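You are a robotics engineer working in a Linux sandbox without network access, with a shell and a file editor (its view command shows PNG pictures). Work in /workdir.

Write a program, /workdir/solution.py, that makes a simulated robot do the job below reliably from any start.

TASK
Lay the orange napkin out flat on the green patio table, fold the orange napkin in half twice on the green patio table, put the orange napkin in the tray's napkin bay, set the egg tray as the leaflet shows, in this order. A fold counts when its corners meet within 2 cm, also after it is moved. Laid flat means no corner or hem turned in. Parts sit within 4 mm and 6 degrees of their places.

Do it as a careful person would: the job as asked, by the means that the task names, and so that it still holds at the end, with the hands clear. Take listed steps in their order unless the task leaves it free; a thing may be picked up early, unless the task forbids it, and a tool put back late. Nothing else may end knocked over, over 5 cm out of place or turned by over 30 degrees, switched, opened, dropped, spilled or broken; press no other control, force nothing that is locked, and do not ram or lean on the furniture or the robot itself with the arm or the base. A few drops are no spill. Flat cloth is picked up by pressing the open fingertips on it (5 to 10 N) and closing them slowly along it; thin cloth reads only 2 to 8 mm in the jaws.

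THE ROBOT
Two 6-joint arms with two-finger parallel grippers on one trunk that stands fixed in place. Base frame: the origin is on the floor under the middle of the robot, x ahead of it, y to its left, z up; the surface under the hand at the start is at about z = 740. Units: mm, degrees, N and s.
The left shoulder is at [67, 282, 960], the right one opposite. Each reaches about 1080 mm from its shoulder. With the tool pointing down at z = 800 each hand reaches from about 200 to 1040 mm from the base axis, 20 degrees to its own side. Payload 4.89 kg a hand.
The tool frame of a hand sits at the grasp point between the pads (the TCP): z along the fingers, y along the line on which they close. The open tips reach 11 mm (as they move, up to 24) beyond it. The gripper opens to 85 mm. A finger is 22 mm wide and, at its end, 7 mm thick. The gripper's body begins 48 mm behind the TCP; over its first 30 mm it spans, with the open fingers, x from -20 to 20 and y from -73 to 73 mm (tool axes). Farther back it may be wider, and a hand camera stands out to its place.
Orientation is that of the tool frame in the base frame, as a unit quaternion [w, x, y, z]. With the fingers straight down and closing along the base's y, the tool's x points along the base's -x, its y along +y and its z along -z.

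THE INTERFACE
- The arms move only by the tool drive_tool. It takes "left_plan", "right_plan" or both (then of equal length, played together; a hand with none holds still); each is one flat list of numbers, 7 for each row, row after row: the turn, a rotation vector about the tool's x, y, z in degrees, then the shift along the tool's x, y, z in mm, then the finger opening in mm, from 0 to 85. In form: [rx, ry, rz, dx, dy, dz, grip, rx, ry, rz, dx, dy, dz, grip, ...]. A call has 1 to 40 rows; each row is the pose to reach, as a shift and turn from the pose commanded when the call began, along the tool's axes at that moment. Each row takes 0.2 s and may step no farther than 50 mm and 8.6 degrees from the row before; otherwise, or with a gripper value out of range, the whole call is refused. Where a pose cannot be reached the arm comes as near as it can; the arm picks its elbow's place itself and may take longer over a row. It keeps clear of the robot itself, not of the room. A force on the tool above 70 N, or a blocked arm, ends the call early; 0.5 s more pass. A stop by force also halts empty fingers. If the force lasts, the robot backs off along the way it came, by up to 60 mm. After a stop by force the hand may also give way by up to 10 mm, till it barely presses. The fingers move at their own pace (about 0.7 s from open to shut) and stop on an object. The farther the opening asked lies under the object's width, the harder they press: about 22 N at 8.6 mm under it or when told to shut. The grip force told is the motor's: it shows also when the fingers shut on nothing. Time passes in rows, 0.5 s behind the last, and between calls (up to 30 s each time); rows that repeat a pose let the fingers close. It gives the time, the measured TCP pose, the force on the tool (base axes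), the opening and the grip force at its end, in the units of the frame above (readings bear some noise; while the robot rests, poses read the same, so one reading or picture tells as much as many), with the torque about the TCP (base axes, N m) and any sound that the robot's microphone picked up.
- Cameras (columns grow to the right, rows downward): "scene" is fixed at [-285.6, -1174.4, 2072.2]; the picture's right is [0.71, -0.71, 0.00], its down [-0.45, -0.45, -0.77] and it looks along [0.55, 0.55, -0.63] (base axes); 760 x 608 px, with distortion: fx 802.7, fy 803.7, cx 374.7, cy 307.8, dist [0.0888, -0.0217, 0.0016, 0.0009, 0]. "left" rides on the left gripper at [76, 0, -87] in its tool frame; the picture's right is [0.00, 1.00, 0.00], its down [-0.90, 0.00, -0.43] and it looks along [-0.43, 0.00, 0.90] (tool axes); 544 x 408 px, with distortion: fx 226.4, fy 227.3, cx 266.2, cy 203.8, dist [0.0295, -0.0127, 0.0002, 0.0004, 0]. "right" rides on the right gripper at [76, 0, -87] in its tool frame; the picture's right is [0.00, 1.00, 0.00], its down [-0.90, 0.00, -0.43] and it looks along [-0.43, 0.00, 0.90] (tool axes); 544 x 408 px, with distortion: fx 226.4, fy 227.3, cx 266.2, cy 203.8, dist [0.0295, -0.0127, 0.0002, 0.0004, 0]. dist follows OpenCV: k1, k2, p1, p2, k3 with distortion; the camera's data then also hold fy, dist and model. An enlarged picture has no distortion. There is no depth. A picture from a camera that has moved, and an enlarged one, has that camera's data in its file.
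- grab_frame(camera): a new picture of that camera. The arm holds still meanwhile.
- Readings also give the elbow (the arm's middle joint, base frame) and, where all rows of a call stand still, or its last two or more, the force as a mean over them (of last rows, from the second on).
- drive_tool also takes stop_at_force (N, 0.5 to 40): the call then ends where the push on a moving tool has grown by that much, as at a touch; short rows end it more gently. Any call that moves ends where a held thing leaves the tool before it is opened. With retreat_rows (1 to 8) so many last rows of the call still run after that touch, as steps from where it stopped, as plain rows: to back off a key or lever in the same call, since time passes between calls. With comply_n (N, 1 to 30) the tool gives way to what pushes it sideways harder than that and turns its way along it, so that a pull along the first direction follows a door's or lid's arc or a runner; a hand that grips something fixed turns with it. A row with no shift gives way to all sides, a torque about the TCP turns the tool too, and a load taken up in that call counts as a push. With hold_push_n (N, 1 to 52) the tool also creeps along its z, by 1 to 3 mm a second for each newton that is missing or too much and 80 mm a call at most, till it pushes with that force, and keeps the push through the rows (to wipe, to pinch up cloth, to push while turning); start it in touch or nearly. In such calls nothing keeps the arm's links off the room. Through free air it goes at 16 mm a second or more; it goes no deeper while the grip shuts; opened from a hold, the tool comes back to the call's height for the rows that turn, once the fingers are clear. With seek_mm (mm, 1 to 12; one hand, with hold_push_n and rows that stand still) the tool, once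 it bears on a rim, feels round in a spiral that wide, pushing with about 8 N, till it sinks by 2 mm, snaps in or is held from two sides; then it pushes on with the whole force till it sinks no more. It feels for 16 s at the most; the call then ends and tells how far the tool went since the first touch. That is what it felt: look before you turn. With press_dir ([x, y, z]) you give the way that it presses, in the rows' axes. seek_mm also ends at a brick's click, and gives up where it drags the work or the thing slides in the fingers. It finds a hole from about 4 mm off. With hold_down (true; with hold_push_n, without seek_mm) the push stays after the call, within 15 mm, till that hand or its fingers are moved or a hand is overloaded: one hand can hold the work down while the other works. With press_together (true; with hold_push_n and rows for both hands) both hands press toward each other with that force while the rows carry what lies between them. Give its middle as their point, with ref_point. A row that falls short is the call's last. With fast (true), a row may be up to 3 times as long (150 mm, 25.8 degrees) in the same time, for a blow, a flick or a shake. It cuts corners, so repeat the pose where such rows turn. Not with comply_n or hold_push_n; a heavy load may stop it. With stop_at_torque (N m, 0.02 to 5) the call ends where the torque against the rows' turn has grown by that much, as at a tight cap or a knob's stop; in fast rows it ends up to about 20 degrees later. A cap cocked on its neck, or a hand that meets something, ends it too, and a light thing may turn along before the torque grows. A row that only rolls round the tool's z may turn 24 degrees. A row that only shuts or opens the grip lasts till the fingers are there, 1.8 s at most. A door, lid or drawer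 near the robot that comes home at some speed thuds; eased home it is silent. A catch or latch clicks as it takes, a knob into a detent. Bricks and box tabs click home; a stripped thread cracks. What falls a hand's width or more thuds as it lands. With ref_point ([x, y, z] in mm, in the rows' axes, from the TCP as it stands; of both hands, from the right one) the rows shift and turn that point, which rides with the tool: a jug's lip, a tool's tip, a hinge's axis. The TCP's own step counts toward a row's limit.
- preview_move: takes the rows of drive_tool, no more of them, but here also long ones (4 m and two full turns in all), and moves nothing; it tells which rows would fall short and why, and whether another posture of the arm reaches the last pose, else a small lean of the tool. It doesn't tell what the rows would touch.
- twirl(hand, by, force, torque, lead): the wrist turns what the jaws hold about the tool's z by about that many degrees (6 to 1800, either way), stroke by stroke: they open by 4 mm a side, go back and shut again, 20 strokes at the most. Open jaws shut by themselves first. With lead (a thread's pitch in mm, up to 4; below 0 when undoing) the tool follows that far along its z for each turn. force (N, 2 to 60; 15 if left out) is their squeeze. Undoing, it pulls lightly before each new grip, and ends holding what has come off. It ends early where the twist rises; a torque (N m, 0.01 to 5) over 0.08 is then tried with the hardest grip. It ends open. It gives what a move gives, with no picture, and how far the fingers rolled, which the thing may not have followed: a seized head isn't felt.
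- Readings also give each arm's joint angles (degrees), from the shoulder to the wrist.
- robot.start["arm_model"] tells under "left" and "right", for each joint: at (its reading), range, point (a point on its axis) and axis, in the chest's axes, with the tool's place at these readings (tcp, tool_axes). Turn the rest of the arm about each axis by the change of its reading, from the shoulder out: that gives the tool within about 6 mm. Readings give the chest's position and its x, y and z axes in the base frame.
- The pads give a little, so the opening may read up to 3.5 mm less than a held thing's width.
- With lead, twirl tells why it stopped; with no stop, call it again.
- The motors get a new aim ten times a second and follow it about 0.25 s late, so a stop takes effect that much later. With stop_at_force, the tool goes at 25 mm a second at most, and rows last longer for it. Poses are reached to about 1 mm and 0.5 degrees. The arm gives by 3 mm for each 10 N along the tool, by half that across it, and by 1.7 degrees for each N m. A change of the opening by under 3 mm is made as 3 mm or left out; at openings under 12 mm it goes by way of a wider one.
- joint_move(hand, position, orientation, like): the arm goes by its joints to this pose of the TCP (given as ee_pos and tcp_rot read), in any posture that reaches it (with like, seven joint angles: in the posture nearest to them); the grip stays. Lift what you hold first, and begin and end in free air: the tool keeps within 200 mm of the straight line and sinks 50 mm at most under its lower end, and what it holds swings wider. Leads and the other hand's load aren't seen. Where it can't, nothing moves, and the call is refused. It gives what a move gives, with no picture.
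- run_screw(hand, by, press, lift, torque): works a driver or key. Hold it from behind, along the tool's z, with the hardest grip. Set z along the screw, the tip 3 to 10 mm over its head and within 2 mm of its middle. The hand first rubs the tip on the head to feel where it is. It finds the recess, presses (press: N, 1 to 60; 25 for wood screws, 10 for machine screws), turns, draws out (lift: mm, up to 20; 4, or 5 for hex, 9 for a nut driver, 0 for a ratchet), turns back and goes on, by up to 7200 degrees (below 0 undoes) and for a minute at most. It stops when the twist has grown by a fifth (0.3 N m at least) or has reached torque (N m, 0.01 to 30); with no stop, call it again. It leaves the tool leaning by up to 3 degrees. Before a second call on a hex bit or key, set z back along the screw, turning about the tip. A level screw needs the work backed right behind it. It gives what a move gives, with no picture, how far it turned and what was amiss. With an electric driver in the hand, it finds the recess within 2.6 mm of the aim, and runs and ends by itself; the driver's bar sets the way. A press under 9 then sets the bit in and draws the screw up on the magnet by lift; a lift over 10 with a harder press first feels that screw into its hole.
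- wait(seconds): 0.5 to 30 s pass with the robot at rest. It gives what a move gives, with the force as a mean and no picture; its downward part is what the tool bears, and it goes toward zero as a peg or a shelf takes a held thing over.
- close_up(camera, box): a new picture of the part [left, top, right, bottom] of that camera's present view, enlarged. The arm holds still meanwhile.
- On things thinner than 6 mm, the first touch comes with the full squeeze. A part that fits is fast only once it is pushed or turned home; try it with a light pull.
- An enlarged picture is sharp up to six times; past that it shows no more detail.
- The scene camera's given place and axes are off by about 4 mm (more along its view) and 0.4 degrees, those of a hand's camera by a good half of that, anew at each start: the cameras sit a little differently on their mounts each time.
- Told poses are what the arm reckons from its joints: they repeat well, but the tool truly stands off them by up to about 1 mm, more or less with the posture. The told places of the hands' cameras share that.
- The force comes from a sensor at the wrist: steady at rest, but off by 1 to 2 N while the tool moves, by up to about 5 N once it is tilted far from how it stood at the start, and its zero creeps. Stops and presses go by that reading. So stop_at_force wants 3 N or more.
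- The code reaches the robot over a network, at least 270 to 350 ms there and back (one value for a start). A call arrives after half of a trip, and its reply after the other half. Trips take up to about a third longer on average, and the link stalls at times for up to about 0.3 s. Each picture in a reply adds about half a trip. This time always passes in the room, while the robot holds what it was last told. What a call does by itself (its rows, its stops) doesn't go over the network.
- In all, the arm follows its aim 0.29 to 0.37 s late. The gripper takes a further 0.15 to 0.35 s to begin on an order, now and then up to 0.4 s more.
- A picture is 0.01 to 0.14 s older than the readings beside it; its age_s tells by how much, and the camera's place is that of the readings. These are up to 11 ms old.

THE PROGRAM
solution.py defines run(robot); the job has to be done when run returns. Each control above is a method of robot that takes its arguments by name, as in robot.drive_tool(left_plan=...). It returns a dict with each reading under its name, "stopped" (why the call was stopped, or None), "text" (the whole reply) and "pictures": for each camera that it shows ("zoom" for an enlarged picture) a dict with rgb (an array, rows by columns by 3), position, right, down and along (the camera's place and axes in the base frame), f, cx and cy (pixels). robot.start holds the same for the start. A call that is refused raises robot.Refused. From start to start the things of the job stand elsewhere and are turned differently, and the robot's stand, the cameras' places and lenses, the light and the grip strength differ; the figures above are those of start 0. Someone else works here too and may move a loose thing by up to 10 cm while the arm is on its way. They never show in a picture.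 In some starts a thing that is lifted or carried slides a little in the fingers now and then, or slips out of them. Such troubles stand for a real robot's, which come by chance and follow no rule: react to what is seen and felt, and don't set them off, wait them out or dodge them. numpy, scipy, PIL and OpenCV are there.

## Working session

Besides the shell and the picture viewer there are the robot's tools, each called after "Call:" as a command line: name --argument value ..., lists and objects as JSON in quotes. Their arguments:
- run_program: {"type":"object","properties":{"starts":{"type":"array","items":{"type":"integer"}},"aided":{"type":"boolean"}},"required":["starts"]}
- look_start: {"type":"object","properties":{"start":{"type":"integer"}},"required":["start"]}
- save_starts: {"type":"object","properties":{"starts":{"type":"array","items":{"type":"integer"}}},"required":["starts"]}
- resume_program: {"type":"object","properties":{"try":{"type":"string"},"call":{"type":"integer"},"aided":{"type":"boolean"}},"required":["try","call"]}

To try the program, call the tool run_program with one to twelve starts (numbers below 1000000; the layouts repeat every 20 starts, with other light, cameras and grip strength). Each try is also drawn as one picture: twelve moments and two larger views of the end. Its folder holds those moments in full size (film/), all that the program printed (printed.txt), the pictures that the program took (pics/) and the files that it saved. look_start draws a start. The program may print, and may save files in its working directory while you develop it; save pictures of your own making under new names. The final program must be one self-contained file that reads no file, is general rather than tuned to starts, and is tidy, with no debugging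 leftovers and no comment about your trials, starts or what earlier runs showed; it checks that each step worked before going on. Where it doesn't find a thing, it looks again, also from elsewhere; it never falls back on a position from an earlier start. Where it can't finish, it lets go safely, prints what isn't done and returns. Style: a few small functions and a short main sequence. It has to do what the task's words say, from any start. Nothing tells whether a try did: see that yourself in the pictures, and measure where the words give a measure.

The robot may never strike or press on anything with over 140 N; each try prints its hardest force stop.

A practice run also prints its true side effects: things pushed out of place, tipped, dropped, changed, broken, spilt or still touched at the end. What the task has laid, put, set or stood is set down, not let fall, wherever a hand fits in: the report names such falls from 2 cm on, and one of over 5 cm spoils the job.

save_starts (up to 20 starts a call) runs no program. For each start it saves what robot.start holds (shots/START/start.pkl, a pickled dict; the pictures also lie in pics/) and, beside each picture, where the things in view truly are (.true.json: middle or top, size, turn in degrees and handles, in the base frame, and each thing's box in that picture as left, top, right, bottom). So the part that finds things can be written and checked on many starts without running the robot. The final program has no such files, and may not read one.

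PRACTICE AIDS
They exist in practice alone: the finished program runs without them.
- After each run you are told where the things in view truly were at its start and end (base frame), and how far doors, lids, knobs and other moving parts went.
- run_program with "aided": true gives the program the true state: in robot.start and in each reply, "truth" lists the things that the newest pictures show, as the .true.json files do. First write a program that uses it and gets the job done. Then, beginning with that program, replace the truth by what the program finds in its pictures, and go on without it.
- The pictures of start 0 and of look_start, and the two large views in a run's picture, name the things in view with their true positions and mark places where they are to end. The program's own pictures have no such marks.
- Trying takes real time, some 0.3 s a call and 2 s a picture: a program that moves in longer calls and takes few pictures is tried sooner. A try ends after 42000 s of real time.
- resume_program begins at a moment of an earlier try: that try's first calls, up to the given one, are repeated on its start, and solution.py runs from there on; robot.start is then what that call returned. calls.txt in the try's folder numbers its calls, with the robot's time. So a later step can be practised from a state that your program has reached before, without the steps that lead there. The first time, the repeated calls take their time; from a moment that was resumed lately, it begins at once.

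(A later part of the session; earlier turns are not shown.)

```bash
cd /workdir && ls && wc -l src/*.py && cat src/a_base.py
```

```text
__pycache__
dec.py
e1.py
e10.py
e11.py
e12.py
e13.py
e2.py
e3.py
e4.py
e5.py
e6.py
e7.py
e8.py
e9.py
ed.py
fake.py
fl.py
kin.py
lg.py
lib0.py
m.py
mk.sh
nap.py
pics
runs
sheets.py
shots
solution.py
src
start0
t1.py
t2.py
t3.py
t4.py
t5.py
t6.py
t7.py
undef.py
v
vw.py
xlib.py
xlib2.py
  324 src/a_base.py
  141 src/b_site.py
  265 src/c_cloth.py
  175 src/d_fold.py
   46 src/dev.py
  353 src/e_parts.py
   26 src/f_main.py
 1330 total
"""Lay the napkin flat, fold it twice, put it in the tray's bay and set the egg tray."""
import itertools
import math

import cv2
import numpy as np
from scipy.optimize import least_squares
from scipy.spatial.transform import Rotation

LEFT, RIGHT = "left", "right"
HANDS = (LEFT, RIGHT)
SIDE = {LEFT: 1, RIGHT: -1}
OTHER = {LEFT: RIGHT, RIGHT: LEFT}
TABLE_Z = 740.0
OPEN = 85.0
CRAMPED = 640.0  # with more reach than this to spare, an arm is folded up as far as it goes
UP = np.array([0.0, 0.0, 1.0])
EDGE_SAMPLES = 90


class Unfinished(Exception):
    """A step of the job could not be done."""


# ---------------------------------------------------------------- geometry

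def unit(v):
    return np.asarray(v, float) / max(np.linalg.norm(v), 1e-9)


def heading(v):
    return math.degrees(math.atan2(v[1], v[0]))


def direction(degrees):
    return np.array([math.cos(math.radians(degrees)), math.sin(math.radians(degrees))])


def across(v):
    return np.array([-v[1], v[0]])


def at(xy, z):
    return np.array([xy[0], xy[1], z], float)


def dist(a, b):
    return float(np.linalg.norm(np.asarray(a, float)[:2] - np.asarray(b, float)[:2]))


def tool(yaw=0.0, lean=0.0, toward=0.0):
    """Fingers down, then leaning their tips toward a heading. At yaw 0 they close along y, with the camera behind."""
    tilt = Rotation.from_rotvec(at(lean * direction(toward - 90), 0), degrees=True)
    return tilt * Rotation.from_euler("z", yaw, degrees=True) * Rotation.from_quat([0, 1, 0, 0])


def leaning(yaw, lean):
    """The same, with the lean as a level vector in degrees."""
    return tool(yaw, float(np.linalg.norm(lean)), heading(lean))


def wrapped(degrees):
    return (degrees + 180) % 360 - 180


def closing_yaw(line, near):
    """The yaw nearest to `near` at which the fingers close along `line`."""
    return (heading(line) - near) % 180 - 90 + near


def tip_length(opening):
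    """How far the fingertips stand beyond the TCP."""
    return math.sqrt(57.15 ** 2 - (opening / 2 - 5.5) ** 2) - 32.5


def by_tip(tip, rotation, grip=None, opening=0.0):
    """The pose that brings the fingertips to a point."""
    return tip - tip_length(opening) * rotation.apply(UP), rotation, grip


def arm_base(hand):
    return np.array([60.0, 420.0 * SIDE[hand], 960.0])


def spare_reach(hand, position, rotation=None):
    """By how many mm the arm could stretch beyond this pose."""
    fingers = -UP if rotation is None else rotation.apply(UP)
    wrist = np.asarray(position, float) - 242 * fingers - arm_base(hand)
    radius = max(np.linalg.norm(wrist[:2]), 140.0)
    out = at(direction(heading(wrist) + SIDE[hand] * math.degrees(math.asin(130 / radius))), 0)
    forward = unit(np.cross(np.cross(out, UP), fingers))
    return 812 - math.hypot((wrist - 100 * forward) @ out, (wrist - 100 * forward)[2])


# ---------------------------------------------------------------- motion

class Arms:
    """Moves the hands through poses in the base frame and keeps the newest readings."""

    def __init__(self, robot):
        self.robot = robot
        self.reading = robot.start
        self.grip = {h: 0.0 if self.reading[h + "_grasp_force"] > 3 else min(OPEN, self.width(h)) for h in HANDS}
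        self.mount = {h: mount_of(robot.start, h) for h in HANDS}
        self.mount_error = {h: np.zeros(3) for h in HANDS}
        self.green = {h: table_colour(robot.start["pictures"][h]["rgb"]) for h in HANDS}

    def position(self, hand):
        return np.array(self.reading[hand + "_ee_pos"], float)

    def rotation(self, hand):
        return Rotation.from_quat(np.roll(self.reading[hand + "_tcp_rot"], -1))

    def width(self, hand):
        return self.reading[hand + "_width"]

    def holds(self, hand):
        return self.grip[hand] < self.width(hand) - 1.0

    def force(self, hand):
        return np.array(self.reading[hand + "_contact_force"], float)

    def move(self, *stops, step=45.0, rest=0, **options):
        """Go through stops {hand: (position, rotation, grip)}, None keeping a value. Tells why it stopped early."""
        hands = [h for h in HANDS if any(h in stop for stop in stops)]
        now = {h: (self.position(h), self.rotation(h), self.grip[h]) for h in hands}
        rows = {h: [] for h in hands}
        for stop in stops:
            aim = {h: [old if new is None else new for new, old in zip(stop.get(h, now[h]), now[h])] for h in hands}
            turn = {h: self._turn(now[h][1], aim[h][1]) for h in hands}
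            count = math.ceil(max(max(np.linalg.norm(aim[h][0] - now[h][0]) / step, turn[h][1] / 7.5, 1) for h in hands))
            for h, k in itertools.product(hands, range(1, count + 1)):
                a = k / count
                rows[h].append((now[h][0] + a * (aim[h][0] - now[h][0]), turn[h][0](a), now[h][2] + a * (aim[h][2] - now[h][2])))
            now = aim
        return self.play({h: r + r[-1:] * rest for h, r in rows.items()}, **options)

    @staticmethod
    def _turn(start, end):
        """A blend of two orientations whose yaw never passes the wrist's end stop, and its length in degrees."""
        def split(rotation):
            lean = Rotation.align_vectors([rotation.apply(UP)], [-UP])[0]
            return np.array([*lean.as_rotvec(degrees=True)[:2], heading(-(lean.inv() * rotation).apply([1, 0, 0]))])
        a, b = split(start), split(end)

        def blend(t):
            x, y, yaw = a + t * (b - a)
            return Rotation.from_rotvec([x, y, 0], degrees=True) * tool(yaw)
        steps = [(blend(t / 8).inv() * blend((t + 1) / 8)).magnitude() for t in range(8)]
        return blend, math.degrees(8 * max(steps))

    def play(self, rows, **options):
        """Drive the rows {hand: [(position, rotation, grip), ...]} as they are."""
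        for first in range(0, len(next(iter(rows.values()))), 40):
            plans = {}
            for hand, poses in rows.items():
                origin, back = self.position(hand), self.rotation(hand).inv()
                if first and np.linalg.norm(poses[first - 1][0] - origin) > 4:
                    return "fell short"
                plans[hand + "_plan"] = [float(v) for p, r, g in poses[first:first + 40]
                                         for v in (*(back * r).as_rotvec(degrees=True), *back.apply(p - origin), np.clip(g, 0, OPEN))]
            self.reading = self.robot.drive_tool(**plans, **options)
            for hand in rows:
                self.grip[hand] = plans[hand + "_plan"][-1]
            if self.reading["stopped"]:
                return self.reading["stopped"]
        return None

    def go(self, hand, position=None, rotation=None, grip=None, **options):
        return self.move({hand: (position, rotation, grip)}, **options)

    def bring(self, hand, pose):
        """Move one hand to a pose while the other makes way."""
        return self.move({hand: pose, OTHER[hand]: park_pose(OTHER[hand])})

    def picture(self, hand, points=None):
        """A picture from a hand's camera, enlarged round the points if any are given."""
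        rotation = self.rotation(hand)
        if points is None:
            view = self.robot.grab_frame(camera=hand)["pictures"][hand]
        else:
            size = np.array(self.mount[hand]["rgb"].shape[1::-1])
            pixels = project(self.mount[hand], rotation.inv().apply(points - self.position(hand)))
            low, high = np.clip(pixels.min(0), 0, size - 20), np.clip(pixels.max(0), 20, size)
            view = self.robot.close_up(camera=hand, box=[int(v) for v in (*low, *np.maximum(high, low + 20))])["pictures"]["zoom"]
        return {**view, "position": view["position"] - rotation.apply(self.mount_error[hand]), "green": self.green[hand]}


# ---------------------------------------------------------------- pictures

def mount_of(reading, hand):
    """A hand camera's data in the frame of its tool."""
    view = reading["pictures"][hand]
    back = Rotation.from_quat(np.roll(reading[hand + "_tcp_rot"], -1)).inv()
    axes = {key: back.apply(np.array(view[key])) for key in ("right", "down", "along")}
    return {**view, **axes, "position": back.apply(view["position"] - np.array(reading[hand + "_ee_pos"]))}


def project(view, points):
    """The pixels at which points of the base frame show."""
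    offset = np.asarray(points, float) - view["position"]
    depth = np.maximum(offset @ view["along"], 1.0)
    x, y = np.clip(offset @ view["right"] / depth, -1.7, 1.7), np.clip(offset @ view["down"] / depth, -1.7, 1.7)
    if view.get("dist") is not None:
        k1, k2, p1, p2, k3 = view["dist"]
        r = x * x + y * y
        gain = 1 + r * (k1 + r * (k2 + r * k3))
        x, y = x * gain + 2 * p1 * x * y + p2 * (r + 2 * x * x), y * gain + p1 * (r + 2 * y * y) + 2 * p2 * x * y
    return np.stack([view["f"] * x + view["cx"], view.get("fy", view["f"]) * y + view["cy"]], -1)


def shades(rgb):
    """Red over green, blue over green and green itself, as logarithms."""
    red, green, blue = np.moveaxis(np.log(cv2.GaussianBlur(rgb.astype(np.float32), (0, 0), 0.7) + 4), -1, 0)
    return np.dstack([red - green, blue - green, green])


def table_colour(rgb):
    """The shades of the green table in a picture, which take in the camera's colour cast."""
    pixels = shades(rgb).reshape(-1, 3)
    return np.median(pixels[(pixels[:, 0] < -0.07) & (pixels[:, 1] < 0.05) & (pixels[:, 2] > 3.8)], axis=0)


class Map:
    """A picture laid onto a level plane, rows along x and columns along y, its shades measured from the table's."""

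    def __init__(self, view, low, high, z=TABLE_Z, cell=1.0):
        self.low, self.cell = np.array(low[:2], float), cell
        self.xy = np.stack(np.meshgrid(*(np.arange(low[i], high[i], cell) for i in (0, 1)), indexing="ij"), -1)
        pixels = project(view, np.dstack([self.xy, np.full(self.xy.shape[:2], z)])).astype(np.float32)
        self.seen = ((pixels > 1) & (pixels < np.array(view["rgb"].shape[1::-1]) - 2)).all(-1)
        self.red, self.blue, self.light = np.moveaxis(cv2.remap(shades(view["rgb"]), pixels, None, cv2.INTER_LINEAR) - view["green"], -1, 0)
        self.table = self.seen & (np.hypot(self.red, self.blue) < 0.12)
        if self.table.mean() > 0.1:
            self.light -= np.median(self.light[self.table])

    def outline(self, mask):
        contours = cv2.findContours(mask.astype(np.uint8), cv2.RETR_EXTERNAL, cv2.CHAIN_APPROX_NONE)[0]
        return self.low + self.cell * max(contours, key=cv2.contourArea)[:, 0, ::-1]

    def filled(self, outline):
        cells = np.round(16 * (outline - self.low)[:, ::-1] / self.cell).astype(np.int32)
        return cv2.fillPoly(np.zeros(self.seen.shape, np.uint8), [cells], 1, shift=4) > 0

    def blobs(self, mask, least):
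        """The outlines of the mask's pieces that cover at least so many square millimetres."""
        contours = cv2.findContours((mask & self.seen).astype(np.uint8), cv2.RETR_EXTERNAL, cv2.CHAIN_APPROX_NONE)[0]
        return [self.low + self.cell * c[::-1, 0, ::-1] for c in contours if cv2.contourArea(c) * self.cell ** 2 > least]


def area(outline):
    return cv2.contourArea(outline.astype(np.float32))


def box_of(outline):
    """The middle of the smallest rectangle round an outline, its short and long side, and the long side's heading."""
    middle, (first, second), turn = cv2.minAreaRect(outline.astype(np.float32))
    return np.array(middle), min(first, second), max(first, second), turn + (90 if second > first else 0)


def morph(mask, operation, size):
    disc = cv2.getStructuringElement(cv2.MORPH_ELLIPSE, (size, size))
    return cv2.morphologyEx(mask.astype(np.uint8), operation, disc) > 0


def look_pose(arms, hand, target, height, yaw=0.0):
    """A pose in reach from which the camera has the target in the part of its view that the fingers leave free."""
    mount = arms.mount[hand]
    free = unit(mount["along"] - 0.3 * mount["down"])
    upright = tool(yaw, math.degrees(math.atan2(free[0], free[2])), yaw)
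    for pull in range(0, 400, 20):
        eye = at(target[:2] + pull * unit(arm_base(hand)[:2] - target[:2]), target[2] + height)
        rotation = Rotation.align_vectors([unit(target - eye)], [upright.apply(free)])[0] * upright
        position = eye - rotation.apply(mount["position"])
        if spare_reach(hand, position, rotation) > 20:
            break
    return position, rotation, OPEN


def park_pose(hand):
    return np.array([430.0, 480.0 * SIDE[hand], 1060.0]), tool(), OPEN


def box_points(low, high, z=TABLE_Z):
    return np.array([[x, y, z] for x in (low[0], high[0]) for y in (low[1], high[1])])


def hull_of(view, points):
    """The corners of a convex body's outline in a picture, with the outward normals and lengths of its sides."""
    pixels = project(view, points)
    corners = pixels[cv2.convexHull(pixels.astype(np.float32), returnPoints=False)[:, 0]]
    sides = np.roll(corners, -1, 0) - corners
    lengths = np.linalg.norm(sides, axis=1)
    return corners, sides[:, ::-1] * [1, -1] / np.maximum(lengths, 1e-9)[:, None], lengths


def edges_near(view, image, points, span):
    """The sharpest changes of colour within a span of pixels of a convex body's outline, all round it."""
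    corners, normals, lengths = hull_of(view, points)
    run = np.r_[0, lengths.cumsum()]
    places = np.linspace(0, run[-1], EDGE_SAMPLES, endpoint=False)
    spots = np.stack([np.interp(places, run, np.r_[c, c[0]]) for c in corners.T], -1)
    offsets = np.arange(-span - 1, span + 1.01, 0.25)[:, None]
    lines = spots[:, None] + offsets * normals[np.searchsorted(run, places, "right") - 1, None]
    colours = cv2.remap(image, lines.astype(np.float32), None, cv2.INTER_CUBIC, borderMode=cv2.BORDER_REPLICATE)
    steps = np.linalg.norm(colours[:, 8:] - colours[:, :-8], axis=2)
    best = (steps * np.linspace(1, 2, steps.shape[1])).argmax(1)
    return lines[np.arange(len(lines)), best + 4][(steps.max(1) > 5) & (best > 0) & (best < steps.shape[1] - 1)]


def fit(view, body, start, spans):
    """The values for which body(values) has its outline on the picture's edges, and the share of the outline that has."""
    image = cv2.GaussianBlur(view["rgb"].astype(np.float32), (0, 0), 1.2)
    values = start = np.array(start, float)
    scale = view["f"] / np.linalg.norm(body(values).mean(0) - view["position"])
    for span in spans:
        edges = edges_near(view, image, body(values), span * scale)

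        def misses(trial):
            corners, normals, _ = hull_of(view, body(trial))
            return np.r_[((edges[:, None] - corners) * normals).sum(-1).max(1) / scale, 0.05 * (trial - start)]
        result = least_squares(misses, values, bounds=(start - 28, start + 28), loss="cauchy", f_scale=0.2 * span, max_nfev=12)
        values = result.x
    return values, np.sum(np.abs(result.fun[:len(edges)]) < 0.4 * spans[-1]) / EDGE_SAMPLES
```

```bash
cd /workdir && cat src/c_cloth.py
```

```text
# ---------------------------------------------------------------- seeing and holding the napkin

NAPKIN = 315.0
PINCHES = {1: (28, 0.0, 7), 2: (34, 1.4, 14), 4: (34, 3.0, 9)}  # layers: bite, drop of the outer fingertip, push
INSET = 16.0


def cloth_in(plan, tray):
    """Where a map shows the napkin. Its paler hem counts only where it can't be the tray's wood."""
    orange = morph((plan.red > 0.55) & (plan.red - plan.blue > 0.85) & plan.seen, cv2.MORPH_OPEN, 5)
    hem = (plan.red - plan.blue > 0.42) & morph(orange, cv2.MORPH_DILATE, 25) & ~tray.covers(plan.xy, 6)
    return morph(morph(orange | hem, cv2.MORPH_CLOSE, 11), cv2.MORPH_ERODE, 3) & plan.seen


def napkin_in(plan, tray):
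    """The napkin's outline on a map, anticlockwise, or None."""
    outlines = plan.blobs(cloth_in(plan, tray), 6000)
    if not outlines:
        return None
    outline = max(outlines, key=area)
    return outline if cv2.contourArea(outline.astype(np.float32), True) > 0 else outline[::-1]


def see_napkin(arms, site):
    """The napkin's outline from above. The right hand looks while the left one holds the napkin."""
    low, high = np.array([site.front - 25, site.lane - 260]), np.array([site.front + 450, site.lane + 220])
    busy = arms.holds(LEFT)
    for hand, height, wider in ((RIGHT, 520, 0), (RIGHT, 600, 150)) if busy else ((LEFT, 520, 0), (RIGHT, 560, 150), (LEFT, 600, 300)):
        pose = look_pose(arms, hand, at((low + high) / 2 - [40 * busy, 70 * busy], TABLE_Z), height)
        arms.move({hand: pose}) if busy else arms.bring(hand, pose)
        view = arms.picture(hand, box_points(low - wider, high + wider))
        outline = napkin_in(Map(view, low - [35, 70 + wider], high + [70, 110 + wider]), site.tray)
        if outline is not None:
            return outline
    raise Unfinished("the napkin is not to be seen")


def turning(points):
    edges = np.roll(points, -1, 0) - points
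    angles = np.degrees(np.arctan2(edges[:, 1], edges[:, 0]))
    return wrapped(angles - np.roll(angles, 1))


class Corner:
    """A corner of an outline: its point, and the directions and lengths of the edges that leave it."""

    def __init__(self, points, i):
        self.point = points[i]
        ends = [points[i - 1], points[(i + 1) % len(points)]]
        self.edges = [unit(end - self.point) for end in ends]
        self.lengths = [dist(end, self.point) for end in ends]
        self.angle = 180 - turning(points)[i]
        self.out = unit(self.normal(0) + self.normal(1))
        self.square = math.exp(-((self.angle - 90) / 18) ** 2) * min(1, min(self.lengths) / 60)

    def normal(self, k):
        """The outward normal of edge k."""
        return across(self.edges[k]) * (-1 if k else 1)

    def on_edge(self, k, distance):
        return self.point + distance * self.edges[k], self.normal(k)


def corners_of(outline):
    """The outline's outward corners, without those at which it hardly bends."""
    points = cv2.approxPolyDP(outline.astype(np.float32), 4.0, True)[:, 0].astype(float)
    while len(points) > 4 and np.abs(turning(points)).min() < 20:
        points = np.delete(points, np.abs(turning(points)).argmin(), 0)
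    return [corner for corner in (Corner(points, i) for i in range(len(points))) if corner.angle < 165]


class Sheet:
    """An outline taken as a rectangle: its axes, its sizes along them and its corners, keyed by their signs along the axes."""

    def __init__(self, outline):
        ahead = direction((box_of(outline)[3] + 45) % 90 - 45)
        self.outline, self.axes = outline, np.array([ahead, across(ahead)])
        local = outline @ self.axes.T
        low, high = local.min(0), local.max(0)
        self.size, self.middle, self.area = high - low, (low + high) / 2 @ self.axes, area(outline)
        self.corners, self.gap, self.blunt = {}, 0.0, 0.0
        for signs in itertools.product((-1, 1), repeat=2):
            gaps = np.linalg.norm(local - np.where(np.array(signs) > 0, high, low), axis=1)
            corner = (local[gaps < gaps.min() + 35] * signs).max(0) * signs
            self.corners[signs] = corner @ self.axes
            self.gap = max(self.gap, gaps.min())
            self.blunt = max(self.blunt, np.linalg.norm(local - corner, axis=1).min())
        log('   sheet', rnd(self.size), 'area', round(self.area / NAPKIN ** 2, 3), 'gap', round(self.gap), 'blunt', round(self.blunt), 'turn', round(heading(ahead)), [rnd(c) for c in self.corners.values()])

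    def measures(self, size, within):
        """Whether it is a whole rectangle of this size."""
        return max(*np.abs(self.size - size), self.gap / 2, self.blunt) < within and self.area > np.prod(np.array(size) - 0.7 * within)

    def spot(self, signs, axis, inset=INSET):
        """A point near a corner, on the edge that faces along an axis, and that edge's outward normal."""
        return self.corners[signs] - inset * signs[1 - axis] * self.axes[1 - axis], signs[axis] * self.axes[axis]


def pinch(arms, grips, layers=1, deeper=0):
    """For {hand: (point on the edge, outward normal, yaw)}: pin the cloth with one fingertip and draw the other up to it.
    The tool leans just so far that the outer finger skims the table and catches the lowest layer."""
    bite, drop, push = np.add(PINCHES[layers], (deeper, 0, 0)).tolist()

    def pose(hand, width, height):
        point, normal, yaw = grips[hand]
        slope = drop / (max(width, 8) + 7)
        tip = at(point - (bite - width / 2) * normal, TABLE_Z + height + slope * (width / 2 + 7))
        return by_tip(tip, leaning(yaw, -math.degrees(slope) * normal), width, width)
    opening = bite + (8 if layers == 1 else 5)
    arms.move(*({h: pose(h, opening, height) for h in grips} for height in (130, 36)))
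    if len(grips) > 1:
        arms.move({h: pose(h, opening, 8) for h in grips}, step=5, stop_at_force=5)
    for hand in grips:
        arms.go(hand, *pose(hand, opening, -6), step=4, stop_at_force=3.5)
    floor = {h: arms.position(h)[2] - pose(h, opening, 0)[0][2] for h in grips}
    if max(floor.values()) > 16:
        return False
    if layers == 2:
        arms.play({h: [pose(h, opening, floor[h])] * 6 for h in grips}, hold_push_n=push)
    widths = [*np.linspace(opening, 0, 9 if layers == 1 else 13)[1:], 0]
    arms.play({h: [pose(h, w, floor[h]) for w in widths] for h in grips}, hold_push_n=push)
    arms.move({h: (arms.position(h) + 0.5 * UP, None, None) for h in grips}, rest=2)
    return all(map(arms.holds, grips))


def let_go(arms, site):
    """Free the hands. What still hangs from them is first laid down on the table."""
    def release(hands):
        if hands:
            low = {h: (at(arms.position(h), min(arms.position(h)[2], TABLE_Z + 80)) if arms.holds(h) else None, None, None) for h in hands}
            high = {h: (at(arms.position(h), max(arms.position(h)[2], LOOK_Z)), None, None) for h in hands}
            arms.move(low, {h: (None, None, 40) for h in hands}, high, step=30)
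            arms.move({h: park_pose(h) for h in hands})
    hanging = [h for h in HANDS if arms.holds(h) and arms.position(h)[2] > TABLE_Z + 170]
    release([h for h in HANDS if h not in hanging and arms.grip[h] < 50])
    if hanging:
        arms.move(*({h: (np.array([site.front + x, site.lane + 130 * SIDE[h] * (len(hanging) - 1), z]), None, None) for h in hanging}
                    for x, z in ((110, 1130), (130, 1000), (270, TABLE_Z + 50))), step=30)
    release(hanging)


# ---------------------------------------------------------------- laying the napkin flat

def take_corner(arms, site, outline, hint, missed):
    """With the left hand, pinch the tip of the napkin that looks most like one of its own corners. Notes a miss."""
    def handy(corner):
        free = not site.tray.covers(corner.point, 30) or np.abs(site.tray.axes @ (corner.point - site.tray.bay)).max() < BAY_HALF - 15
        return free and spare_reach(LEFT, at(corner.point, 880)) > 5 and corner.point[0] > site.front + 5

    def merit(corner):
        near = 0 if hint is None else 1.5 * math.exp(-dist(corner.point, hint) / 30)
        tried = sum(dist(corner.point, point) < 25 for point in missed)
        return corner.square + near - 0.6 * tried + (180 - corner.angle + dist(corner.point, outline.mean(0))) / 300
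    corner = max(filter(handy, corners_of(outline)), key=merit, default=None)
    point, out = (corner.point, corner.out) if corner else (outline.mean(0) + [0, 14], direction(90))
    taken = pinch(arms, {LEFT: (point, out, closing_yaw(out, 0))}, deeper=min(12 * len(missed), 24))
    missed.append(point)
    return taken


def lay_tail(arms, site, yaw):
    """Hang the napkin from the left hand and draw it out to the left, so that its farthest corner trails. Gives that corner."""
    def pose(out, height, lean):
        return {LEFT: by_tip(np.array([site.front + 125, site.lane + out, TABLE_Z + height]), tool(yaw, lean, -90))}
    arms.move({LEFT: (arms.position(LEFT) + 60 * UP, None, None), RIGHT: park_pose(RIGHT)}, pose(20, 400, 35), pose(-20, 500, 50), step=35)
    arms.move(pose(-170, 500, 55), step=25, rest=4)
    arms.move(pose(-150, 460, 55), pose(110, 290, 45), pose(330, 120, 35), step=25)
    return min(corners_of(see_napkin(arms, site)), key=lambda c: c.point[1]) if arms.holds(LEFT) else None


def lay_across(arms, site, rotations, span, beyond):
    """Hang the napkin between both hands, draw it taut and drag it over the table's front edge to so far beyond its spot."""
    def poses(x, z, width):
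        middle = site.lane - max(width - 290, 0) / 2
        return {h: (np.array([x, middle + SIDE[h] * width / 2, z]), rotations[h], None) for h in HANDS}
    front, end = site.front, site.spread[0] + beyond
    arms.move({h: (arms.position(h) + 60 * UP, None, None) for h in HANDS}, poses(front + 110, 1090, span - 25), step=35)
    if not all(map(arms.holds, HANDS)):
        return False
    taut = arms.move(poses(front + 110, 1090, span + 14), step=4, stop_at_force=3)
    span = dist(arms.position(LEFT), arms.position(RIGHT)) - (6 if taut else 10)
    if all(map(arms.holds, HANDS)):
        path = ((front - 45, 1085), (front - 45, 960), (front + 20, 840), (end - 60, 800), (end, TABLE_Z + 32))
        arms.move(*(poses(x, z, span) for x, z in path), step=28)
    return all(map(arms.holds, HANDS))


def slide_off(arms, hands):
    """Open the hands that hold the far hem low over the table and draw them on, so that the hem falls flat."""
    path = ((0, 0, 0), (30, 0, 6), (36, 25 if len(hands) == 1 else 0, 100))
    arms.move(*({h: (arms.position(h) + shift, None, 30) for h in hands} for shift in path), step=30)


def spread_from_corner(arms, site):
    """With one corner in the left hand, find its neighbour and lay the napkin out by the two. Gives a corner that it saw."""
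    for yaw in (0, -125):
        tail = lay_tail(arms, site, yaw)
        if tail is None:
            return None
        log('   tail', rnd(tail.point), round(tail.angle), rnd(tail.lengths), round(dist(tail.point, arms.position(LEFT))))
        length = dist(tail.point, arms.position(LEFT))
        if abs(tail.angle - 90) < 30 or length < 310:
            break
    if abs(tail.angle - 90) > 30 or length < 335:
        return tail.point
    far = int(tail.edges[1][0] > tail.edges[0][0])
    point, normal = tail.on_edge(far, min(75, tail.lengths[far] - 5))
    helper = closing_yaw(normal, 0)
    if not pinch(arms, {RIGHT: (point, normal, helper)}):
        return tail.point
    if not lay_across(arms, site, {LEFT: tool(yaw, 30, -90), RIGHT: tool(helper, 20, 90)}, 350, 90):
        return None
    slide_off(arms, [RIGHT])
    corner = min(corners_of(see_napkin(arms, site)), key=lambda c: c.point[0])
    log('   neighbour', rnd(corner.point), round(corner.angle), rnd(corner.lengths), round(dist(corner.point, arms.position(LEFT))))
    point, normal = corner.on_edge(int(corner.edges[1][1] > corner.edges[0][1]), INSET)
    if not pinch(arms, {RIGHT: (point, normal, closing_yaw(normal, 45))}):
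        return corner.point
    if lay_across(arms, site, {LEFT: tool(-90 if yaw else 90, 30, -90), RIGHT: tool(90)}, 272, 130):
        slide_off(arms, HANDS)
    return None


def spread_by_hem(arms, site, outline):
    """If the napkin's near hem shows whole, lay it out by the two corners of that hem. Gives whether it shows."""
    near = sorted(corners_of(outline), key=lambda c: c.point[0])[:2]
    if abs(dist(near[0].point, near[1].point) - NAPKIN) > 14 or min(c.square for c in near) < 0.6:
        return False
    left, right = sorted(near, key=lambda c: -c.point[1])
    along = unit(left.point - right.point)
    grips = {h: (c.point - SIDE[h] * INSET * along, across(along), closing_yaw(across(along), -90 * SIDE[h]))
             for h, c in ((LEFT, left), (RIGHT, right))}
    if pinch(arms, grips) and lay_across(arms, site, {h: tool(-90 * SIDE[h]) for h in HANDS}, 282, 130):
        slide_off(arms, HANDS)
    return True


def smooth_corners(arms, sheet):
    """Stroke the two far corners outward with shut fingertips."""
    def poses(short, height):
        spots = {h: sheet.spot((-1, SIDE[h]), 0, 13)[0] + (NAPKIN - short) * sheet.axes[0] for h in HANDS}
        return {h: by_tip(at(spots[h], TABLE_Z + height), tool(heading(sheet.axes[0]) - 90 * SIDE[h]), 0) for h in HANDS}
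    arms.move(poses(54, 130), poses(54, 12))
    arms.move(poses(48, 7), poses(26, 5), poses(16, 3), poses(13, 0.5), step=5, rest=2)
    arms.move(poses(13, 130))


def flatten(arms, site, hint=None):
    """Lay the napkin out flat in its lane, beginning at a corner near the hint. Gives the sheet."""
    missed = []
    for _ in range(16):
        let_go(arms, site)
        sheet = Sheet(see_napkin(arms, site))
        if sheet.measures((NAPKIN - 10, NAPKIN), 24) and dist(sheet.middle, site.spread) < 32:
            smooth_corners(arms, sheet)
            sheet = Sheet(see_napkin(arms, site))
            if sheet.measures((NAPKIN, NAPKIN), 13):
                return sheet
        if not spread_by_hem(arms, site, sheet.outline) and take_corner(arms, site, sheet.outline, hint, missed):
            hint = spread_from_corner(arms, site)
            if arms.holds(LEFT) or arms.grip[LEFT]:
                missed.clear()
    raise Unfinished("the napkin does not lie flat")
```

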